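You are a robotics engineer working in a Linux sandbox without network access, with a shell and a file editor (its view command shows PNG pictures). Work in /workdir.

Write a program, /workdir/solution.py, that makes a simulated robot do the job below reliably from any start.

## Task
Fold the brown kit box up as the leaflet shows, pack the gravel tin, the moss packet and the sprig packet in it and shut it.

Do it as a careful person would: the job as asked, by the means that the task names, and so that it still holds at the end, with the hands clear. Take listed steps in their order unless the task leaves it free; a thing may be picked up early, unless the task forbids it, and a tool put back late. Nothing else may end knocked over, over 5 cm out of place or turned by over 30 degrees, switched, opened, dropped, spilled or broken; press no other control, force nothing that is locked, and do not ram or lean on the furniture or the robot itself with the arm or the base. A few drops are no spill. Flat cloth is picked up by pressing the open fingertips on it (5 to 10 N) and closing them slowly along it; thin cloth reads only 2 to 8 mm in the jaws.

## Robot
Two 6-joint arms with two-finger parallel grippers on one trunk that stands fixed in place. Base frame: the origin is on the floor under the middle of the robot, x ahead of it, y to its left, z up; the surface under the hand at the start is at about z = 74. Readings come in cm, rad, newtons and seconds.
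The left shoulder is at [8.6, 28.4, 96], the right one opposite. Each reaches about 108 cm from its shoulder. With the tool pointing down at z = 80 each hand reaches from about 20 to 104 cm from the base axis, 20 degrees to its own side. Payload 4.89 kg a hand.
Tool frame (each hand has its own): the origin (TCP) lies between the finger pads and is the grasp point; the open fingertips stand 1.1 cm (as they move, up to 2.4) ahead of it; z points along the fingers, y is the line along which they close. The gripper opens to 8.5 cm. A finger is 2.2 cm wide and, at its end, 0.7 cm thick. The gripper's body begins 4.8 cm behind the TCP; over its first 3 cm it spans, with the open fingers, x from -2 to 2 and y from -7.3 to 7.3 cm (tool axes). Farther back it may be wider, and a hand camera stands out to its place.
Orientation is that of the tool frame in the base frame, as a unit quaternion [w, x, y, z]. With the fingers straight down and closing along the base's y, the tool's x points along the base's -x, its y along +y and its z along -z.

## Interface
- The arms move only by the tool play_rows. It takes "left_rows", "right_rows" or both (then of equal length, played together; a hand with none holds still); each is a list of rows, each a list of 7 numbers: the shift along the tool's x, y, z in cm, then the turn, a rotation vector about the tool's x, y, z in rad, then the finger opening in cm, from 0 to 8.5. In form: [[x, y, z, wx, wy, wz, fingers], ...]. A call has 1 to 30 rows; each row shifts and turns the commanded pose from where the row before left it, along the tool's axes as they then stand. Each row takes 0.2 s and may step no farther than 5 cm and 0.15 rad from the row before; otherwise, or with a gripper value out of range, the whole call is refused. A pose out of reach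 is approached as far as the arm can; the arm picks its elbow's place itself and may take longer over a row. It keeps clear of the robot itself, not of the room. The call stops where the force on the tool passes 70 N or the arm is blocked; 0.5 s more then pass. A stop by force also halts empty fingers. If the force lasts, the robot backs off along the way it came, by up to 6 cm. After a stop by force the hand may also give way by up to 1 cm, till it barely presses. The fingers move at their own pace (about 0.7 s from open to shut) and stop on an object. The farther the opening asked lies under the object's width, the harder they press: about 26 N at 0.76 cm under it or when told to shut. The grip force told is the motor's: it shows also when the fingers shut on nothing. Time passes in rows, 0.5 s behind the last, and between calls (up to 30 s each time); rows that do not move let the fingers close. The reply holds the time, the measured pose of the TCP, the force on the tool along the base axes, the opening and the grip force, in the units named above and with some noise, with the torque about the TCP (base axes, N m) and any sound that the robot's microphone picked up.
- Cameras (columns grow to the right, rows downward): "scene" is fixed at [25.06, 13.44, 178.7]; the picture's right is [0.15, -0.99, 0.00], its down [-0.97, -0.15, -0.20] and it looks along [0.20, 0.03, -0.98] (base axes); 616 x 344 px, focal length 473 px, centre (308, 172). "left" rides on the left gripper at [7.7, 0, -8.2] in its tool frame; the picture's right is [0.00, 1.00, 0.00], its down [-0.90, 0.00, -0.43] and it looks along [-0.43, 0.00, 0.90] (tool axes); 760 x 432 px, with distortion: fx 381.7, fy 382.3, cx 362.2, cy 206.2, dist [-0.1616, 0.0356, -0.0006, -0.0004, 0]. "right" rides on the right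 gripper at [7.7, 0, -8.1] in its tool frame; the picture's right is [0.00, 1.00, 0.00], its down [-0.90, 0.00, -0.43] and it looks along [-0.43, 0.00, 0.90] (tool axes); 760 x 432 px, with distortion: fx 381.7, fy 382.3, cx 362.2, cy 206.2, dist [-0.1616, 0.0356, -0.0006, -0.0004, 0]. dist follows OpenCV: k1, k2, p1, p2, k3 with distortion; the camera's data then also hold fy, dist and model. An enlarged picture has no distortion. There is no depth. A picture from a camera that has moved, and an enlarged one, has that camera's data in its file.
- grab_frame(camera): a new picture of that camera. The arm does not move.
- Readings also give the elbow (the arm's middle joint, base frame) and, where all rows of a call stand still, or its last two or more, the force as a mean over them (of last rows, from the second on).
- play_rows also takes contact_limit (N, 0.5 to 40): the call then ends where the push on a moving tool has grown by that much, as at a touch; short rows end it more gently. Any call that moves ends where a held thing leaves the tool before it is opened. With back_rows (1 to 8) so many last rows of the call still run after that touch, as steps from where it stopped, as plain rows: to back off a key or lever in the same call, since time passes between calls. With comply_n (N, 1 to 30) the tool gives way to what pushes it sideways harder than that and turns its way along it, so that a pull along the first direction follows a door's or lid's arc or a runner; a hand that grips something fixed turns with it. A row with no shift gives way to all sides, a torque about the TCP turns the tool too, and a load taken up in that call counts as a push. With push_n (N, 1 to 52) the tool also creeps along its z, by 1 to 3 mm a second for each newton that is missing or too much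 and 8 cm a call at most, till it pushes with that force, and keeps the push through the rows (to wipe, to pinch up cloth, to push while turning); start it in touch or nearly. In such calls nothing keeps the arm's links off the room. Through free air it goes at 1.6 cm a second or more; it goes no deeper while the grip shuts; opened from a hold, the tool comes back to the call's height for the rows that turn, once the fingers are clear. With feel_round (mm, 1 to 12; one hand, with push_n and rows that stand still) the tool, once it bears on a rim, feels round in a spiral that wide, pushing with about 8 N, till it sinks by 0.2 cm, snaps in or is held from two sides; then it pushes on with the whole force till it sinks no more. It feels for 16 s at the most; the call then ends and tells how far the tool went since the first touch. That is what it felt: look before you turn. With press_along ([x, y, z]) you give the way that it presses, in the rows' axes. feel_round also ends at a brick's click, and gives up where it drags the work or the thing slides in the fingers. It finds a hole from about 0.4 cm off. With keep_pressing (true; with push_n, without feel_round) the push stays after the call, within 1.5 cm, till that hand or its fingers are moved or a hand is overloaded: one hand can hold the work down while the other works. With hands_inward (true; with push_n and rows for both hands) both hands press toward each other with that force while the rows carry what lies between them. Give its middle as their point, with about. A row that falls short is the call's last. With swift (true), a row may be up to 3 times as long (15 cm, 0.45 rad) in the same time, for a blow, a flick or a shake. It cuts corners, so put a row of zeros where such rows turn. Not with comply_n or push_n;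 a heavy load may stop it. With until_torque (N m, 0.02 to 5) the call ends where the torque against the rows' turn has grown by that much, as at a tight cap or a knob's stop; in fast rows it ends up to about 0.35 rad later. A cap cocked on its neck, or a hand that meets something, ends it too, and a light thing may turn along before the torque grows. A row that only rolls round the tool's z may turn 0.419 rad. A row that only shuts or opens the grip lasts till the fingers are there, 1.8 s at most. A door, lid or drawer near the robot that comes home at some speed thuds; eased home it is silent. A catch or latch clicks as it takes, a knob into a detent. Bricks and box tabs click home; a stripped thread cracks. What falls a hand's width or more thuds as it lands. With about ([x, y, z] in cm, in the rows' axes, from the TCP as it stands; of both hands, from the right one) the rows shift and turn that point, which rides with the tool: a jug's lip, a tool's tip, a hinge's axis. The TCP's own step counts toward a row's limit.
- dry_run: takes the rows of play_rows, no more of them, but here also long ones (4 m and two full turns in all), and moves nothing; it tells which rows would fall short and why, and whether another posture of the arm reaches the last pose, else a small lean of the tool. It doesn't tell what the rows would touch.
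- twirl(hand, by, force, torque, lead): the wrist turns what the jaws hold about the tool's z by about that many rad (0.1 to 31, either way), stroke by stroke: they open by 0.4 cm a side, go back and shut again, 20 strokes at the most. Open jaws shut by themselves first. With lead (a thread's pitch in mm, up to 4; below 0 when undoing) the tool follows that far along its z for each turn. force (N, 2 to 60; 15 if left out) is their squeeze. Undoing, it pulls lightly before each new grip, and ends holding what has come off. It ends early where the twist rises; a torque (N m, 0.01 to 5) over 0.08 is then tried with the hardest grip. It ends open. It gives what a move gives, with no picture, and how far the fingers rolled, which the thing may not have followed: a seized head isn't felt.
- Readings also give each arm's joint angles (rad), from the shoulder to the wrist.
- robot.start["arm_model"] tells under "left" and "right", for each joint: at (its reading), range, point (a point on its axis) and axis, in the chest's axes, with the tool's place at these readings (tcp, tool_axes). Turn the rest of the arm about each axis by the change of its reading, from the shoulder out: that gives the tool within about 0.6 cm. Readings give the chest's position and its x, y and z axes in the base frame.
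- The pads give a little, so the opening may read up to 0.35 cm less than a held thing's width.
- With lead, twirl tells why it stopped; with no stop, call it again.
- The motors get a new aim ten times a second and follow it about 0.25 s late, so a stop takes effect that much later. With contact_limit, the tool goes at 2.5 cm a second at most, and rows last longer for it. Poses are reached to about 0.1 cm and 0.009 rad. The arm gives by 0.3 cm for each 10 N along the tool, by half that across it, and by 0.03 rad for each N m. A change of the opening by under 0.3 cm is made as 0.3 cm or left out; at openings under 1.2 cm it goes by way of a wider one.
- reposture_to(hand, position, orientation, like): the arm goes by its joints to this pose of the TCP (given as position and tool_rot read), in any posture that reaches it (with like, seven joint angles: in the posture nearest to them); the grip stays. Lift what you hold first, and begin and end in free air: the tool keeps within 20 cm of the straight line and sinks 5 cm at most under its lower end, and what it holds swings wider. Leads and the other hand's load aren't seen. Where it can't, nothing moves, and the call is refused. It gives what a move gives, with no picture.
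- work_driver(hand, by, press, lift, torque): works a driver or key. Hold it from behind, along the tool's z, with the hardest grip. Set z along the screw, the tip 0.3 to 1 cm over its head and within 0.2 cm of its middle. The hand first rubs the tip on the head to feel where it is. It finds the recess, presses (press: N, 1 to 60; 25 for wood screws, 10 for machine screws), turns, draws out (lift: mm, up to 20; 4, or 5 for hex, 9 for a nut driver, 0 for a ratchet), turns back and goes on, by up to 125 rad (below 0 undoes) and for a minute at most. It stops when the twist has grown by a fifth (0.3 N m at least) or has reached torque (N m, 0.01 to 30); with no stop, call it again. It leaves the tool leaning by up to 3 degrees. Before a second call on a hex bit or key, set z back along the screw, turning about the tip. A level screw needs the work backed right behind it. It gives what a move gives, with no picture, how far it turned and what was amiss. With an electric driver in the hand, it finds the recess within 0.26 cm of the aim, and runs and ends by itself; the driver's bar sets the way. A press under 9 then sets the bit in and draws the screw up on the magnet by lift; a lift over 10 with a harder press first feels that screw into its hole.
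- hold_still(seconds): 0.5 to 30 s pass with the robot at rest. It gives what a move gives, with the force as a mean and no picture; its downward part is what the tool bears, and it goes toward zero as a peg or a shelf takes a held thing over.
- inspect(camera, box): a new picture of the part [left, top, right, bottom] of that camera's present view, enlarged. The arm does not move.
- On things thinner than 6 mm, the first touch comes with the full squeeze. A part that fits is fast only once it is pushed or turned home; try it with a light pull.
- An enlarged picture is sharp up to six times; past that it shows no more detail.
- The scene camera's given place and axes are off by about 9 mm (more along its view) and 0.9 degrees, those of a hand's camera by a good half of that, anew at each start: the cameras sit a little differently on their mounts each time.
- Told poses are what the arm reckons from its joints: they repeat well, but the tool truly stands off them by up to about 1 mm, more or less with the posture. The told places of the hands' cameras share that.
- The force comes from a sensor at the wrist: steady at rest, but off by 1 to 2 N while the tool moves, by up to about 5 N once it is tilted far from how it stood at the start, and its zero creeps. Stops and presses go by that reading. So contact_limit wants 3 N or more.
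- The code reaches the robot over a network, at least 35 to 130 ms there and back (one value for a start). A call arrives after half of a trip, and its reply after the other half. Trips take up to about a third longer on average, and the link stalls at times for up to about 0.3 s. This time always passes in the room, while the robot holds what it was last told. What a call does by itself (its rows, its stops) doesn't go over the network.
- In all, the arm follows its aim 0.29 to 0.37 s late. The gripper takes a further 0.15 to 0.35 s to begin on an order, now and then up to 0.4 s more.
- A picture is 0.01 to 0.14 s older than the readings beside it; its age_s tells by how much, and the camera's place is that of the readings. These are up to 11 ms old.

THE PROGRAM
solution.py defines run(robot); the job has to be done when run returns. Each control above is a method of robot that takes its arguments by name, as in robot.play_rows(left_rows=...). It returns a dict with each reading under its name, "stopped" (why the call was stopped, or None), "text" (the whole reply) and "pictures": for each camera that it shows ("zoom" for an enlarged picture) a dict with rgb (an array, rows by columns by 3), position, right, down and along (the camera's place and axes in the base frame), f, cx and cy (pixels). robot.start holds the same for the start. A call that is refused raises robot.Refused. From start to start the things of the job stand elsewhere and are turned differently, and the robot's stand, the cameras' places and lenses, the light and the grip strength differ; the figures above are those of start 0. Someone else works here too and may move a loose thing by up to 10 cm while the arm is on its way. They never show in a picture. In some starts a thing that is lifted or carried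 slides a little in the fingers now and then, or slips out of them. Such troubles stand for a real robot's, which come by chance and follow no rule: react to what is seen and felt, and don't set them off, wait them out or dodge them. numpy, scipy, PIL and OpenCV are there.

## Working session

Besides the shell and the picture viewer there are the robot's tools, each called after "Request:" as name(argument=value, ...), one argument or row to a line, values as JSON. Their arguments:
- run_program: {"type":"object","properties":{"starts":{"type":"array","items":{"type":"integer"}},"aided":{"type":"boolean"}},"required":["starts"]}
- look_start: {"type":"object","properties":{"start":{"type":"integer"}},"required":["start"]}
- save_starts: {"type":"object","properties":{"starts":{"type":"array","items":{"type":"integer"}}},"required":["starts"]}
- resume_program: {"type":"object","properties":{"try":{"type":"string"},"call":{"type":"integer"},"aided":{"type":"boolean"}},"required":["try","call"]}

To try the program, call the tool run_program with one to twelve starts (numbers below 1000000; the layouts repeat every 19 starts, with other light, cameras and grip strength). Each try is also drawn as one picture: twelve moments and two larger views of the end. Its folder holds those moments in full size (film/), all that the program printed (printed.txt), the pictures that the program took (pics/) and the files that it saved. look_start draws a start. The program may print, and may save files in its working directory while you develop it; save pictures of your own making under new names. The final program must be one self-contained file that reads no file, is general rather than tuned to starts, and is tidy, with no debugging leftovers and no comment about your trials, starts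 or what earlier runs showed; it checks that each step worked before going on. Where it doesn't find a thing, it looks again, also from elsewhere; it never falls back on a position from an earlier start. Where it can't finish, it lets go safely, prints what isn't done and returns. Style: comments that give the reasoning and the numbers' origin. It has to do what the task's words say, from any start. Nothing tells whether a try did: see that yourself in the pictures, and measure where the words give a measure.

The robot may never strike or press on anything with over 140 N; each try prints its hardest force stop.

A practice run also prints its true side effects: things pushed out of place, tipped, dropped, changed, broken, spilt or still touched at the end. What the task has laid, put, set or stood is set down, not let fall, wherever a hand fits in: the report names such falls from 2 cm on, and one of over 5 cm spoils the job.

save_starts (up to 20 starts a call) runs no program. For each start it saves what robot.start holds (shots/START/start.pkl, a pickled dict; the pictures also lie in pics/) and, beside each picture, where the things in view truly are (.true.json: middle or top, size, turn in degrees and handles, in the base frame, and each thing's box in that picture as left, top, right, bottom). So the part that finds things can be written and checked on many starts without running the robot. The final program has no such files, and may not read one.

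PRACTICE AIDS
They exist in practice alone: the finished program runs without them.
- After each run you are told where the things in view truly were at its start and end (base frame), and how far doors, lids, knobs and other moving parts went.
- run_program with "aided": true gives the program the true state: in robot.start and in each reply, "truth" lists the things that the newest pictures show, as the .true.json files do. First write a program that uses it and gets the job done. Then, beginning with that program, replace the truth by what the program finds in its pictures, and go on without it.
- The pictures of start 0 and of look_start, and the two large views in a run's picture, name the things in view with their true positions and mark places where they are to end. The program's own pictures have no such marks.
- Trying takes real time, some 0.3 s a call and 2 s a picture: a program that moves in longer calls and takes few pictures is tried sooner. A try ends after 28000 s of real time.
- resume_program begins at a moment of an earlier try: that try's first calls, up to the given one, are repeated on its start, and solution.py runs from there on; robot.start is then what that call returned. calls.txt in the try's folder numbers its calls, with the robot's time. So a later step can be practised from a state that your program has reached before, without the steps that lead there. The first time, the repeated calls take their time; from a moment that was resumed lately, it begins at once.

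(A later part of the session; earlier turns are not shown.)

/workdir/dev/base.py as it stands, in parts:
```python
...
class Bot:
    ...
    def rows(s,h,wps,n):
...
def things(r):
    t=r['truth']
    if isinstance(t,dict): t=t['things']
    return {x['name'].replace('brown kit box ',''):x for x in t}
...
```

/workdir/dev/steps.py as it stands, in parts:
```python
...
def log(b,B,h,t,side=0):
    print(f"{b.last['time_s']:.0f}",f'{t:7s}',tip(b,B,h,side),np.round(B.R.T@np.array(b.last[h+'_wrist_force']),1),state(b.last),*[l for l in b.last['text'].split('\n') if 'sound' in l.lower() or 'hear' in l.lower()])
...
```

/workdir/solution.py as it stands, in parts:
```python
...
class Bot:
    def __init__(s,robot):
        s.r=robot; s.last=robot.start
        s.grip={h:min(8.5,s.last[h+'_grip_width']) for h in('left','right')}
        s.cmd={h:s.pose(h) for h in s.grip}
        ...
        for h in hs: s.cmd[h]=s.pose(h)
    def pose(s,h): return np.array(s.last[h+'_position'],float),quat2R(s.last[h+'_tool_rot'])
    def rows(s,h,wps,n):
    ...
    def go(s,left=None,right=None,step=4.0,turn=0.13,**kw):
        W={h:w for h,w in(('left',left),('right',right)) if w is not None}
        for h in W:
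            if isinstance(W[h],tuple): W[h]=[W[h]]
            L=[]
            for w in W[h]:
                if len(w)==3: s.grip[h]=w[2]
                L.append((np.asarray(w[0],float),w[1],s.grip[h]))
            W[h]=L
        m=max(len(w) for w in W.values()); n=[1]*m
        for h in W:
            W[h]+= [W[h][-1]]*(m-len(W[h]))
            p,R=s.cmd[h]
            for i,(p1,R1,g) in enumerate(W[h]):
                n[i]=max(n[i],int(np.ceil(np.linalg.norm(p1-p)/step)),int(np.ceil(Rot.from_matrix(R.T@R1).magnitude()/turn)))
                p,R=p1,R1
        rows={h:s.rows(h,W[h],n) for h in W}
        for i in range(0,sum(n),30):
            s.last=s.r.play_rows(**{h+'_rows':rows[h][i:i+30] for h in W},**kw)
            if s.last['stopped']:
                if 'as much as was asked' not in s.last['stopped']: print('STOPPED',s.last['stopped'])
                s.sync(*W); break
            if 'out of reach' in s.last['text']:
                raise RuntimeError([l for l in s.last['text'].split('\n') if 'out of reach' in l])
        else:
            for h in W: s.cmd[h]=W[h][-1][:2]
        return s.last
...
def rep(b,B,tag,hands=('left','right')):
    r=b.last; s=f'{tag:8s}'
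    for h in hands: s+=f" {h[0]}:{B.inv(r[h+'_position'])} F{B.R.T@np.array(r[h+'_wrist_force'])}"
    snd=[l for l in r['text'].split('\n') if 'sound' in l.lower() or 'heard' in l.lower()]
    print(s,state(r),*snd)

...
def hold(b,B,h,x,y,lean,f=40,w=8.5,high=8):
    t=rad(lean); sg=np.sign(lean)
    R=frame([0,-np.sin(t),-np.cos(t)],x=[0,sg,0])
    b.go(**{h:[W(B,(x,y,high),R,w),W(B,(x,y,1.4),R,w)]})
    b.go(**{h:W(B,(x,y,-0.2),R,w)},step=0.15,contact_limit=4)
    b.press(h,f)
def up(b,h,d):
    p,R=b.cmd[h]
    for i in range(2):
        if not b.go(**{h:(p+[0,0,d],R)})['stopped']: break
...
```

```bash
cd /workdir; cat > dev/cols.py <<'EOF'
import pickle,json,numpy as np,cv2
exec(open('/workdir/dev/base.py').read())
from rect import project
import matplotlib; matplotlib.use('Agg')
EOF
python3 -c "import matplotlib" 2>&1; cat > dev/cols.py <<'EOF'
import pickle,json,numpy as np,cv2
exec(open('/workdir/dev/base.py').read())
from rect import project
crops=[]; rows={}
for n in range(19):
    s=pickle.load(open(f'/workdir/shots/{n}/start.pkl','rb'))
    for cam,p in s['pictures'].items():
        T=things({'truth':json.load(open(f'/workdir/shots/{n}/pics/000_{cam}.true.json'))})
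        im=cv2.GaussianBlur(p['rgb'].astype(np.float32),(0,0),1)+4
        u=np.log(im[...,0]/im[...,1]); v=np.log(im[...,2]/im[...,1])
        m=(u<-0.2)&(v>-0.35)&(v<0.15)&(im[...,1]>40)
        u0,v0,g0=np.median(u[m]),np.median(v[m]),np.median(im[...,1][m])
        line=f"{n:2d} {cam:5s} teal {u0:.2f} {v0:.2f} g{g0:.0f} u5-95 {np.percentile(u[m],5)-u0:.2f} {np.percentile(u[m],95)-u0:.2f} |"
        for k in ('brown kit box','gravel tin','moss packet','sprig packet','leaflet'):
            if k not in T: continue
            l,t,r,b=T[k]['box']; w,h=r-l,b-t
            if w<8 or h<8: continue
            sl=np.s_[int(t+.3*h):int(b-.3*h)+1,int(l+.3*w):int(r-.3*w)+1]
            g=im[...,1][sl]; q=g>=np.median(g)
            val=(np.median(u[sl][q])-u0,np.median(v[sl][q])-v0,np.median(g[q])/g0)
            rows.setdefault(k,[]).append(val)
            line+=f" {k[:4]} {val[0]:.2f} {val[1]:.2f} {val[2]:.2f}"
            if cam!='scene' and k in('gravel tin','moss packet','sprig packet') and len(crops)<40:
                c=p['rgb'][max(0,t-15):b+15,max(0,l-15):r+15,::-1]; crops.append(cv2.resize(c,(180,180)))
        print(line)
while len(crops)%8: crops.append(crops[0]*0)
cv2.imwrite('/workdir/pics/m.png',np.vstack([np.hstack(crops[i:i+8]) for i in range(0,len(crops),8)]))
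EOF
cd dev; python3 cols.py
```

```text
Traceback (most recent call last):
  File "<string>", line 1, in <module>
    import matplotlib
ModuleNotFoundError: No module named 'matplotlib'
 0 scene teal -0.30 -0.10 g148 u5-95 -0.03 0.07 | brow 0.54 -0.25 1.06 grav 0.37 -0.06 1.52 moss 0.09 -0.73 1.10 spri 0.58 0.29 1.09 leaf 0.40 -0.04 1.34Traceback (most recent call last):
  File "/workdir/dev/cols.py", line 16, in <module>
    l,t,r,b=T[k]['box']; w,h=r-l,b-t
            ~~~~^^^^^^^
KeyError: 'box'
```

View /workdir/pics/m.png

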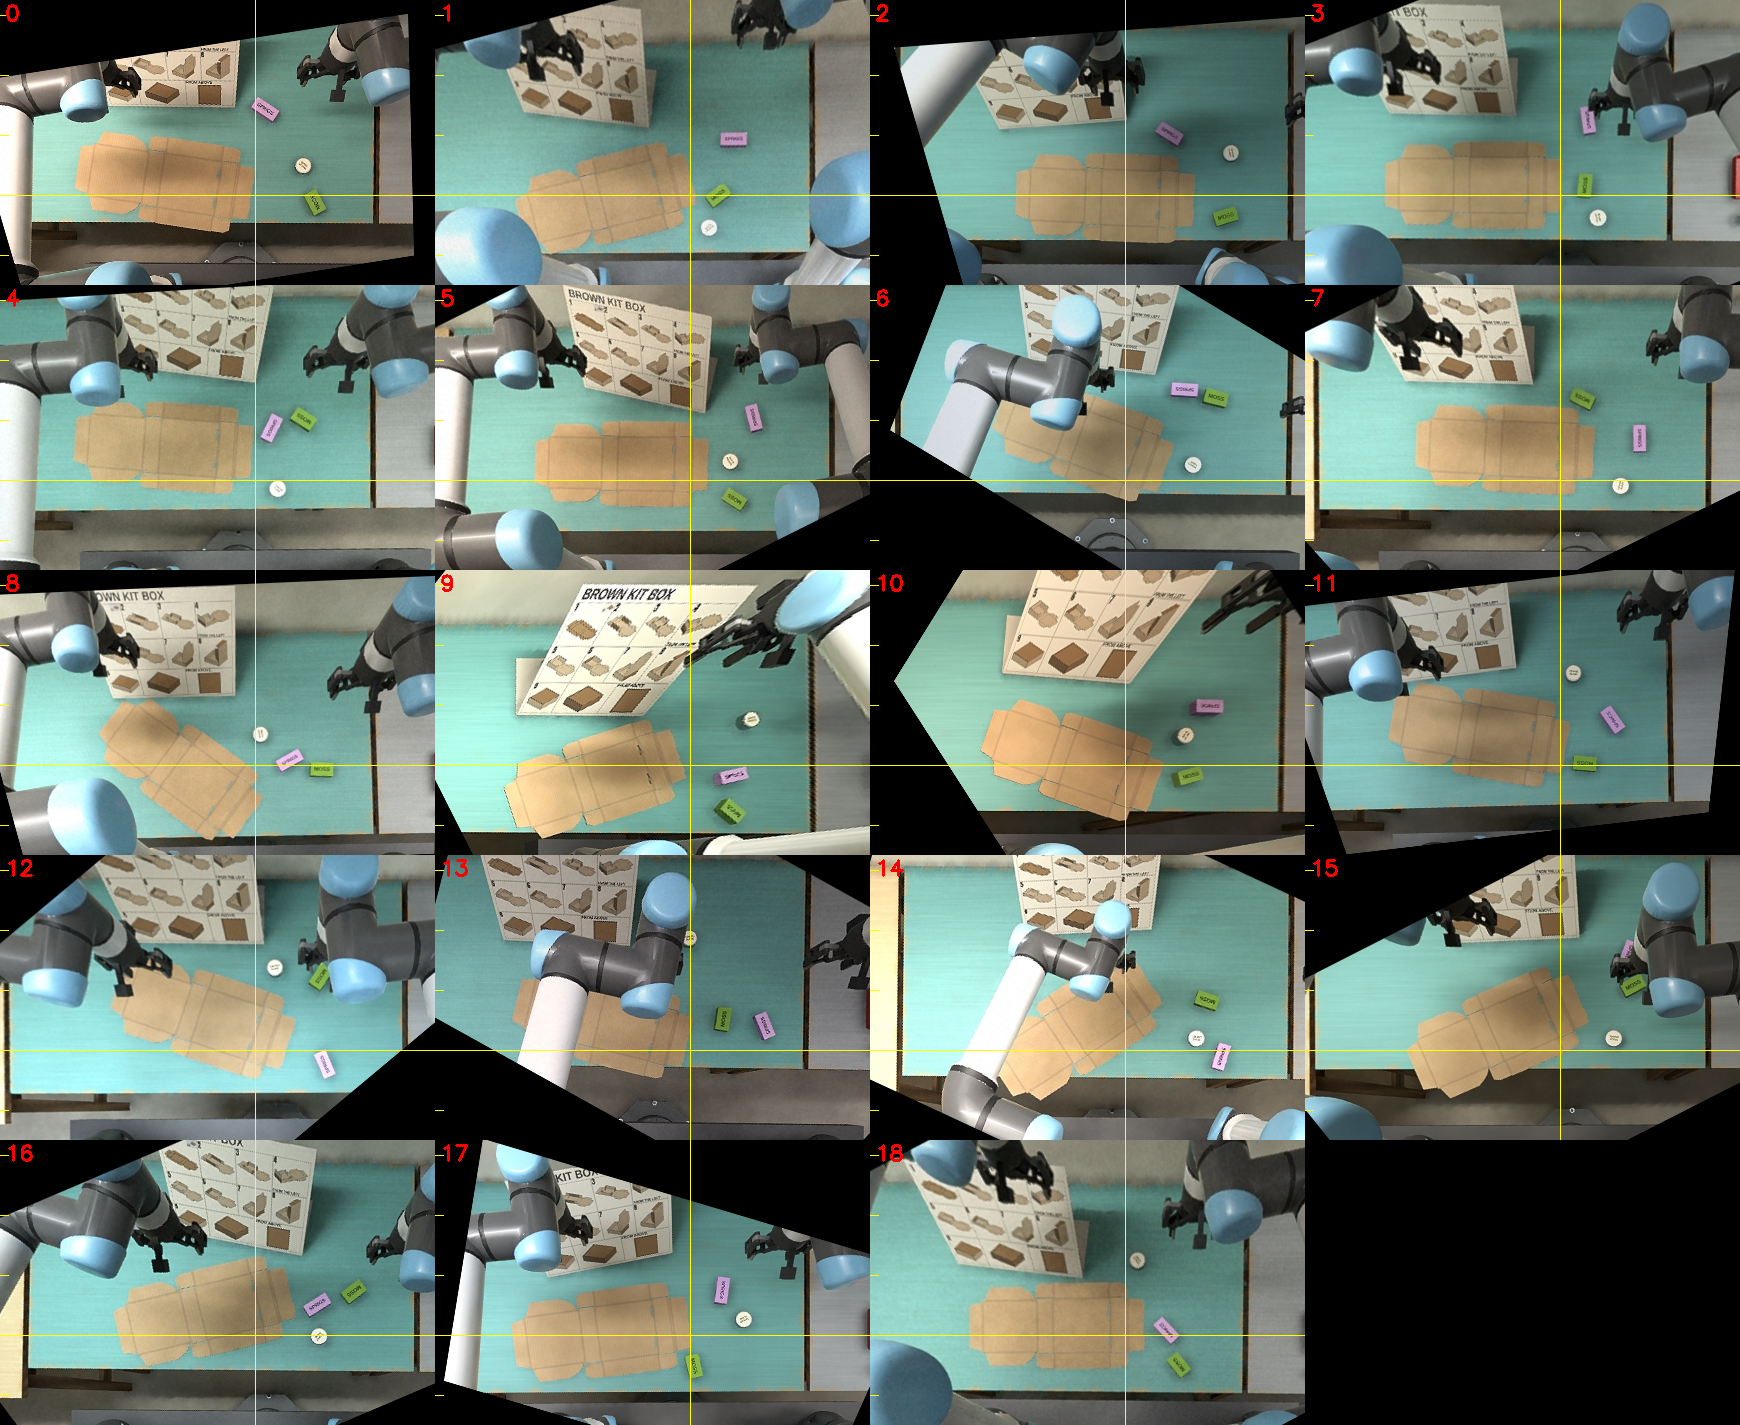

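```bash
mkdir -p /workdir/src; cd /workdir; cat > src/a_head.py <<'EOF'
"""Fold the brown kit box as the leaflet shows, pack the three things in it and shut it.

Lengths are cm, forces N and angles degrees unless a name says otherwise.

The box frame has its origin on the table under the middle of the box's floor, y toward the
lid and z up. Once the blank is squared up, x points away from the robot and y to its left.
"""

import re
from collections import namedtuple

import cv2
import numpy as np
from scipy.spatial.transform import Rotation

X, Y, Z = np.eye(3)
HANDS = ("left", "right")


class Trouble(Exception):
    """A move or a step did not go as planned."""


# ---------------------------------------------------------------- geometry

Pose = namedtuple("Pose", "position rotation opening")


def vec(*values):
    return np.array(values, float)


def cos(degrees):
    return np.cos(np.radians(degrees))


def sin(degrees):
    return np.sin(np.radians(degrees))


def turn(axis, degrees):
    return Rotation.from_rotvec(np.radians(degrees) * np.asarray(axis, float)).as_matrix()


def tool(camera, lean_x=0.0, lean_y=0.0):
    """Fingers down, the camera on the side `camera`, the wrist leaning toward +x and +y.

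    The camera is never put on the +x side, where the wrist joint runs out of travel.
    """
    upright = np.column_stack([camera, np.cross(-Z, camera), -Z])
    return turn(vec(-lean_y, lean_x, 0), 1) @ upright


def tip_ahead(opening):
    """How far the fingertips stand ahead of the TCP: 1.1 cm open, 2.35 cm shut.

    Each finger swings on a 5.7 cm link, so its tip follows an arc between the two.
    """
    return 1.09 + 0.92 * (np.sqrt(5.705**2 - (opening / 2 - 0.5) ** 2) - 4.3)


class Frame:
    """A level frame on the table top."""

    def __init__(self, x, y, yaw, table_z):
        self.x, self.y, self.yaw, self.table_z = x, y, yaw, table_z
        self.origin = vec(x, y, table_z)
        self.rotation = turn(Z, yaw)

    def to_base(self, points):
        return np.asarray(points, float) @ self.rotation.T + self.origin

    def from_base(self, points):
        return (np.asarray(points, float) - self.origin) @ self.rotation

    def tip(self, point, rotation, opening, finger=0):
        """The pose that puts the fingertips at `point`.

        With finger = +1 or -1 it is the inner edge of the finger on that side of the tool's y.
        """
        rotation = self.rotation @ rotation
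        reach = vec(0, finger * opening / 2, tip_ahead(opening))
        return Pose(self.to_base(point) - rotation @ reach, rotation, opening)

    def gap(self, other):
        """How far the frames differ at the worst, 20 cm from the middle (the box's size)."""
        return (np.hypot(self.x - other.x, self.y - other.y)
                + 20 * abs(np.radians(self.yaw - other.yaw)))


EOF
cat > src/b_arms.py <<'EOF'
# ---------------------------------------------------------------- arms

class Arms:
    """Moves the hands along absolute poses; the robot itself takes only relative rows."""

    ROWS_PER_CALL = 30
    TURN_PER_ROW = 0.13  # rad; a row may turn 0.15

    def __init__(self, robot):
        self.robot = robot
        self.reply = robot.start
        self.clicks = 0
        self.aim = {hand: self.measured(hand) for hand in HANDS}

    def measured(self, hand):
        w, x, y, z = self.reply[hand + "_tool_rot"]
        return Pose(vec(*self.reply[hand + "_position"]),
                    Rotation.from_quat([x, y, z, w]).as_matrix(),
                    float(np.clip(self.width(hand), 0, 8.5)))

    def width(self, hand):
        return self.reply[hand + "_grip_width"]

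    def force(self, hand):
        return vec(*self.reply[hand + "_wrist_force"])

    def fingertips(self, hand, finger=0):
        position, rotation, opening = self.measured(hand)
        return position + rotation @ vec(0, finger * opening / 2, tip_ahead(opening))

    def sync(self, hand):
        """Take the measured pose for the commanded one: true after a stop, and in free air."""
        self.aim[hand] = self.measured(hand)._replace(opening=self.aim[hand].opening)

    def note(self, reply):
        self.reply = reply
        for line in reply["text"].splitlines():
            if line.startswith("heard"):
                self.clicks += line.count("click")

    def wait(self, seconds=0.5):
        self.note(self.robot.hold_still(seconds=seconds))

    def picture(self, hand):
        self.note(self.robot.grab_frame(camera=hand))
        return self.reply["pictures"][hand]

    def cut_into_rows(self, paths, step):
        """One pose per row and hand; the hands pass their n-th waypoints together."""
        last = {hand: self.aim[hand] for hand in paths}
        poses = {hand: [] for hand in paths}
        for index in range(max(map(len, paths.values()))):
            goal = {hand: path[min(index, len(path) - 1)] for hand, path in paths.items()}
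            shift = {hand: goal[hand].position - last[hand].position for hand in paths}
            twist = {hand: Rotation.from_matrix(last[hand].rotation.T @ goal[hand].rotation)
                     .as_rotvec() for hand in paths}
            count = int(np.ceil(max(1, *(np.linalg.norm(s) / step for s in shift.values()),
                                    *(np.linalg.norm(t) / self.TURN_PER_ROW
                                      for t in twist.values()))))
            for hand in paths:
                poses[hand] += [
                    Pose(last[hand].position + part * shift[hand],
                         last[hand].rotation @ Rotation.from_rotvec(part * twist[hand]).as_matrix(),
                         goal[hand].opening)
                    for part in np.arange(1, count + 1) / count]
            last = goal
        return poses

    def rows(self, hand, poses):
        rows, last = [], self.aim[hand]
        for pose in poses:
            shift = last.rotation.T @ (pose.position - last.position)
            twist = Rotation.from_matrix(last.rotation.T @ pose.rotation).as_rotvec()
            rows.append([float(value) for value in (*shift, *twist, pose.opening)])
            last = pose
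        return rows

    def move(self, step=4.0, touch=None, carrying=False, **paths):
        """Follow a pose or a list of poses with one hand or both, `step` cm a row.

        With `touch` (N) the move ends at a contact of that force, and tells whether it did.
        Card that leaves the pads also stops a call, as a thing lost; unless the hand is
        `carrying` something, that is harmless and the path goes on.
        """
        paths = {hand: [path] if isinstance(path, Pose) else list(path)
                 for hand, path in paths.items()}
        poses = self.cut_into_rows(paths, step)
        options = {} if touch is None else {"contact_limit": touch}
        for _ in range(40):
            chunk = {hand: poses[hand][:self.ROWS_PER_CALL] for hand in poses}
            rows = {hand + "_rows": self.rows(hand, chunk[hand]) for hand in chunk}
            self.note(self.robot.play_rows(**rows, **options))
            stopped = self.reply["stopped"]
            short = re.search(r".*out of reach.*", self.reply["text"])
            in_row = re.search(r"row (\d+)", stopped or "")
            done = int(in_row.group(1)) - 1 if in_row else self.ROWS_PER_CALL - 1
            for hand in chunk:
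                self.aim[hand] = chunk[hand][min(done, len(chunk[hand]) - 1)]
                if stopped or short:
                    self.sync(hand)
            if short:
                raise Trouble(short.group(0))
            if not stopped:
                poses = {hand: poses[hand][self.ROWS_PER_CALL:] for hand in poses}
                if not any(poses.values()):
                    return False
            elif touch is not None and "as much as was asked" in stopped:
                return True
            elif "left the tool" in stopped and not carrying:
                poses = self.cut_into_rows({hand: poses[hand][done:] for hand in poses}, 4.5)
            else:
                raise Trouble(stopped)
        raise Trouble("the arm keeps stopping")

    def grip(self, hand, opening):
        self.move(**{hand: [self.aim[hand]._replace(opening=opening)] * 2})

    def shift(self, hand, offset, **options):
        aim = self.aim[hand]
        return self.move(**{hand: aim._replace(position=aim.position + offset)}, **options)

    def press(self, hand, force):
        """Push straight down with `force` and keep it up while the other hand works."""
        _, rotation, opening = self.aim[hand]
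        self.note(self.robot.play_rows(
            **{hand + "_rows": [[0, 0, 0, 0, 0, 0, float(opening)]] * 5}, push_n=force,
            keep_pressing=True, press_along=[float(value) for value in rotation.T @ -Z]))
        self.sync(hand)

    def ease_off(self, hand, offset):
        """Back away by `offset` from a press, which left the aim deeper than it is known."""
        self.shift(hand, offset)
        self.sync(hand)


EOF
cat > dev/collect.py <<'EOF'
import pickle
def things(r):
    t=r['truth']
    if isinstance(t,dict): t=t['things']
    return {x['name'].replace('brown kit box ',''):x for x in t}
def run(robot):
    A=Arms(robot); O=Frame(0,0,0,74); n=[0]
    def shot(hand,tag):
        p=A.picture(hand); n[0]+=1
        pickle.dump(dict(p=p,truth=A.reply.get('truth'),hand=hand,pose=tuple(A.measured(hand))),open(f'v{n[0]:02d}_{tag}_{hand}.pkl','wb'))
    T=things(robot.start); c=T['brown kit box']['centre']; B=Frame(c[0],c[1],T['brown kit box']['yaw'],74)
    S=tool(-X,12)
    A.move(left=O.tip((38,40,44),S,8.5),right=O.tip((38,-12,44),S,8.5)); A.wait()
    shot('left','sv'); shot('right','sv')
    m=B.to_base((0,8,0))
    A.move(left=O.tip((m[0]+2,m[1]+20,30),tool(Y),8.5),right=O.tip((m[0]+2,m[1]-22,30),tool(-Y),8.5)); A.wait()
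    shot('left','c1'); shot('right','c1')
    A.move(left=[O.tip((m[0]+2,m[1]+10,32),tool(-X),8.5),O.tip((m[0]+2,m[1]-8,30),tool(-Y),8.5)],right=O.tip((48,-35,30),tool(-X),8.5)); A.wait()
    shot('left','c2')
    A.move(left=O.tip((48,58,30),tool(-X),8.5))
    A.move(right=O.tip((m[0]+2,min(m[1]+4,22),30),tool(Y),8.5)); A.wait()
    shot('right','c2')
    for k in('gravel tin','moss packet','sprig packet'):
        if k in T:
            c=T[k]['centre']; A.move(right=O.tip((c[0],c[1],30),tool(-X),8.5))
            try: A.move(right=O.tip((c[0],c[1],13),tool(-X),8.5))
            except Trouble as e: print(e)
            A.wait(); shot('right',k[:4]); A.shift('right',17*Z)
EOF
cat src/a_head.py src/b_arms.py dev/collect.py > solution.py
```

```text
(no output)
```

Request:
run_program(
  starts=[0,2,9],
  aided=true,
)

```text
start 0: the program crashed; ended at 3 s after 3 calls; force stops 0; side effects: none; picture: runs/051_start0/film.png
truly, at the start (base frame, cm): brown kit box middle [42.5, 22.5, 74.1], turned -8.0 degrees; gravel tin middle [48.6, -15.0, 75.0], turned -128.0 degrees; brown kit box inside top [42.5, 22.7, 74.3], turned -8.0 degrees; moss packet middle [36.6, -18.9, 75.0], turned 28.0 degrees; sprig packet middle [67.0, -2.5, 75.0], turned -123.0 degrees; leaflet middle [77.9, 28.3, 87.3], turned -91.0 degrees; brown kit box right lid wing middle [56.8, 45.1, 74.1], turned to 0.0 degrees (shut 90.0, open 0.0); brown kit box right back ear middle [56.0, 32.9, 74.1], turned to 0.0 degrees (shut 90.0, open 0.0); brown kit box lid middle [46.0, 46.4, 74.1], turned to 0.0 degrees (shut 90.0, open 0.0); brown kit box back wall middle [44.3, 34.7, 74.1], turned to -0.0 degrees (shut 90.0, open 0.0); brown kit box right side middle [54.2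, 20.8, 74.1], turned to 0.0 degrees (shut 90.0, open 0.0); brown kit box lid flap middle [47.7, 57.6, 74.1], turned to 0.0 degrees (shut 90.0, open 0.0); brown kit box right front ear middle [52.4, 8.6, 74.1], turned to -0.0 degrees (shut 90.0, open 0.0); brown kit box left lid wing middle [35.4, 48.3, 74.1], turned to 0.0 degrees (shut 90.0, open 0.0); brown kit box left back ear middle [32.6, 36.4, 74.1], turned to 0.0 degrees (shut 90.0, open 0.0); brown kit box inner wall middle [39.8, 4.4, 74.1], turned to -0.0 degrees (shut 90.0, open 0.0)
truly, at the end (base frame, cm): brown kit box middle [42.5, 22.5, 74.1], turned -8.0 degrees; gravel tin middle [48.6, -15.0, 75.0], turned -128.0 degrees; brown kit box inside top [42.5, 22.7, 74.3], turned -8.0 degrees; moss packet middle [36.6, -18.9, 75.0], turned 28.0 degrees; sprig packet middle [67.0, -2.5, 75.0], turned -123.0 degrees
truly, parts that move: brown kit box right lid wing turns from 90 (shut) to 0 (open) degrees: 0 at the start, 0 to 0 on the way, 0 at the end; brown kit box right back ear turns from 90 (shut) to 0 (open) degrees: 0 at the start, 0 to 0 on the way, 0 at the end; brown kit box lid turns from 90 (shut) to 0 (open) degrees: 0 at the start, 0 to 0 on the way, 0 at the end; brown kit box back wall turns from 90 (shut) to 0 (open) degrees: -0 at the start, -0 to -0 on the way, -0 at the end; brown kit box right side turns from 90 (shut) to 0 (open) degrees: 0 at the start, 0 to 0 on the way, 0 at the end; brown kit box lid flap turns from 90 (shut) to 0 (open) degrees: 0 at the start, 0 to 0 on the way, 0 at the end; brown kit box right front ear turns from 90 (shut) to 0 (open) degrees: -0 at the start, -0 to -0 on the way, -0 at the end; brown kit box left lid wing turns from 90 (shut) to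 0 (open) degrees: 0 at the start, 0 to 0 on the way, 0 at the end
Traceback (most recent call last):
  File "solution.py", line 239, in run
    shot('left','sv'); shot('right','sv')
    ~~~~^^^^^^^^^^^^^
  File "solution.py", line 235, in shot
    pickle.dump(dict(p=p,truth=A.reply.get('truth'),hand=hand,pose=tuple(A.measured(hand))),open(f'v{n[0]:02d}_{tag}_{hand}.pkl','wb'))
                                                                         ~~~~~~~~~~^^^^^^
  File "solution.py", line 106, in measured
    w, x, y, z = self.reply[hand + "_tool_rot"]
                 ~~~~~~~~~~^^^^^^^^^^^^^^^^^^^^
KeyError: 'left_tool_rot'

start 2: the program crashed; ended at 4 s after 3 calls; force stops 0; side effects: none; picture: runs/051_start2/film.png
truly, at the start (base frame, cm): brown kit box middle [38.6, -2.1, 74.1], turned -2.0 degrees; gravel tin middle [53.0, -34.9, 75.0], turned 10.0 degrees; brown kit box inside top [38.6, -1.9, 74.3], turned -2.0 degrees; moss packet middle [32.3, -33.3, 75.0], turned -73.0 degrees; sprig packet middle [59.2, -15.0, 75.0], turned -122.0 degrees; brown kit box right side middle [50.4, -2.6, 74.1], turned to 0.0 degrees (shut 90.0, open 0.0); brown kit box right back ear middle [50.9, 9.7, 74.1], turned to 0.0 degrees (shut 90.0, open 0.0); brown kit box right front ear middle [50.0, -14.8, 74.1], turned to -0.0 degrees (shut 90.0, open 0.0); leaflet middle [72.2, 20.8, 87.3], turned -86.0 degrees; brown kit box back wall middle [39.1, 10.2, 74.1], turned to -0.0 degrees (shut 90.0, open 0.0); brown kit box front wall middle [38.2, -14.4, 74.1], turned to -0.0 degrees (shut 90.0, open 0.0); brown kit box wall top middle [38.1, -17.4, 74.1], turned to -0.0 degrees (shut 90.0, open 0.0); brown kit box right lid wing middle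 [50.3, 21.9, 74.1], turned to 0.0 degrees (shut 90.0, open 0.0); brown kit box inner wall middle [38.0, -20.4, 74.1], turned to -0.0 degrees (shut 90.0, open 0.0); brown kit box lid middle [39.5, 22.0, 74.1], turned to 0.0 degrees (shut 90.0, open 0.0); brown kit box left side middle [26.8, -1.7, 74.1], turned to 0.0 degrees (shut 90.0, open 0.0)
truly, at the end (base frame, cm): brown kit box middle [38.6, -2.1, 74.1], turned -2.0 degrees; gravel tin middle [53.0, -34.9, 75.0], turned 10.0 degrees; brown kit box inside top [38.6, -1.9, 74.3], turned -2.0 degrees; moss packet middle [32.3, -33.3, 75.0], turned -73.0 degrees; sprig packet middle [59.2, -15.0, 75.0], turned -122.0 degrees; brown kit box front wall middle [38.2, -14.4, 74.1], turned to -0.0 degrees (shut 90.0, open 0.0)
truly, parts that move: brown kit box right side turns from 90 (shut) to 0 (open) degrees: 0 at the start, 0 to 0 on the way, 0 at the end; brown kit box right back ear turns from 90 (shut) to 0 (open) degrees: 0 at the start, 0 to 0 on the way, 0 at the end; brown kit box right front ear turns from 90 (shut) to 0 (open) degrees: -0 at the start, -0 to -0 on the way, -0 at the end; brown kit box back wall turns from 90 (shut) to 0 (open) degrees: -0 at the start, -0 to -0 on the way, -0 at the end; brown kit box front wall turns from 90 (shut) to 0 (open) degrees: -0 at the start, -0 to -0 on the way, -0 at the end; brown kit box wall top turns from 90 (shut) to 0 (open) degrees: -0 at the start, -0 to -0 on the way, -0 at the end; brown kit box right lid wing turns from 90 (shut) to 0 (open) degrees: 0 at the start, 0 to 0 on the way, 0 at the end; brown kit box inner wall turns from 90 (shut) to 0 (open) degrees: -0 at the start, -0 to -0 on the way, -0 at the end
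Traceback (most recent call last):
  File "solution.py", line 239, in run
    shot('left','sv'); shot('right','sv')
    ~~~~^^^^^^^^^^^^^
  File "solution.py", line 235, in shot
    pickle.dump(dict(p=p,truth=A.reply.get('truth'),hand=hand,pose=tuple(A.measured(hand))),open(f'v{n[0]:02d}_{tag}_{hand}.pkl','wb'))
                                                                         ~~~~~~~~~~^^^^^^
  File "solution.py", line 106, in measured
    w, x, y, z = self.reply[hand + "_tool_rot"]
                 ~~~~~~~~~~^^^^^^^^^^^^^^^^^^^^
KeyError: 'left_tool_rot'

start 9: the program crashed; ended at 3 s after 3 calls; force stops 0; side effects: none; picture: runs/051_start9/film.png
truly, at the start (base frame, cm): brown kit box middle [39.8, 24.7, 74.1], turned 18.0 degrees; gravel tin middle [56.7, -17.1, 75.0], turned -77.0 degrees; brown kit box inside top [39.7, 24.9, 74.3], turned 18.0 degrees; moss packet middle [26.7, -11.0, 75.0], turned 50.0 degrees; sprig packet middle [38.3, -11.3, 75.0], turned -77.0 degrees; leaflet middle [68.3, 37.8, 87.3], turned -90.0 degrees; brown kit box right side middle [51.0, 28.4, 74.1], turned to 0.0 degrees (shut 90.0, open 0.0); brown kit box right back ear middle [47.2, 40.0, 74.1], turned to 0.0 degrees (shut 90.0, open 0.0); brown kit box right front ear middle [54.8, 16.7, 74.1], turned to -0.0 degrees (shut 90.0, open 0.0); brown kit box back wall middle [36.0, 36.5, 74.1], turned to -0.0 degrees (shut 90.0, open 0.0); brown kit box inner wall middle [45.4, 7.4, 74.1], turned to -0.0 degrees (shut 90.0, open 0.0); brown kit box front wall middle [43.6, 13.0, 74.1], turned to -0.0 degrees (shut 90.0, open 0.0); brown kit box right lid wing middle [42.5, 51.4, 74.1], turned to 0.0 degrees (shut 90.0, open 0.0); brown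 kit box wall top middle [44.5, 10.2, 74.1], turned to -0.0 degrees (shut 90.0, open 0.0); brown kit box lid middle [32.3, 47.7, 74.1], turned to 0.0 degrees (shut 90.0, open 0.0); brown kit box left side middle [28.5, 21.1, 74.1], turned to 0.0 degrees (shut 90.0, open 0.0)
truly, at the end (base frame, cm): brown kit box middle [39.8, 24.7, 74.1], turned 18.0 degrees; gravel tin middle [56.7, -17.1, 75.0], turned -77.0 degrees; brown kit box inside top [39.7, 24.9, 74.3], turned 18.0 degrees; moss packet middle [26.7, -11.0, 75.0], turned 50.0 degrees; sprig packet middle [38.3, -11.3, 75.0], turned -77.0 degrees
truly, parts that move: brown kit box right side turns from 90 (shut) to 0 (open) degrees: 0 at the start, 0 to 0 on the way, 0 at the end; brown kit box right back ear turns from 90 (shut) to 0 (open) degrees: 0 at the start, 0 to 0 on the way, 0 at the end; brown kit box right front ear turns from 90 (shut) to 0 (open) degrees: -0 at the start, -0 to -0 on the way, -0 at the end; brown kit box back wall turns from 90 (shut) to 0 (open) degrees: -0 at the start, -0 to -0 on the way, -0 at the end; brown kit box inner wall turns from 90 (shut) to 0 (open) degrees: -0 at the start, -0 to -0 on the way, -0 at the end; brown kit box front wall turns from 90 (shut) to 0 (open) degrees: -0 at the start, -0 to -0 on the way, -0 at the end; brown kit box right lid wing turns from 90 (shut) to 0 (open) degrees: 0 at the start, 0 to 0 on the way, 0 at the end; brown kit box wall top turns from 90 (shut) to 0 (open) degrees: -0 at the start, -0 to -0 on the way, -0 at the end
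Traceback (most recent call last):
  File "solution.py", line 239, in run
    shot('left','sv'); shot('right','sv')
    ~~~~^^^^^^^^^^^^^
  File "solution.py", line 235, in shot
    pickle.dump(dict(p=p,truth=A.reply.get('truth'),hand=hand,pose=tuple(A.measured(hand))),open(f'v{n[0]:02d}_{tag}_{hand}.pkl','wb'))
                                                                         ~~~~~~~~~~^^^^^^
  File "solution.py", line 106, in measured
    w, x, y, z = self.reply[hand + "_tool_rot"]
                 ~~~~~~~~~~^^^^^^^^^^^^^^^^^^^^
KeyError: 'left_tool_rot'
```

```bash
cd /workdir; python3 - <<'EOF'
s=open('src/b_arms.py').read()
s=s.replace('''        self.note(self.robot.grab_frame(camera=hand))
        return self.reply["pictures"][hand]
''','''        return self.robot.grab_frame(camera=hand)["pictures"][hand]
''')
open('src/b_arms.py','w').write(s)
s=open('dev/collect.py').read()
s=s.replace("p=A.picture(hand); n[0]+=1","r=robot.grab_frame(camera=hand); p=r['pictures'][hand]; n[0]+=1").replace("truth=A.reply.get('truth')","truth=r.get('truth')")
open('dev/collect.py','w').write(s)
EOF
cat src/a_head.py src/b_arms.py dev/collect.py > solution.py
```

```text
(no output)
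```

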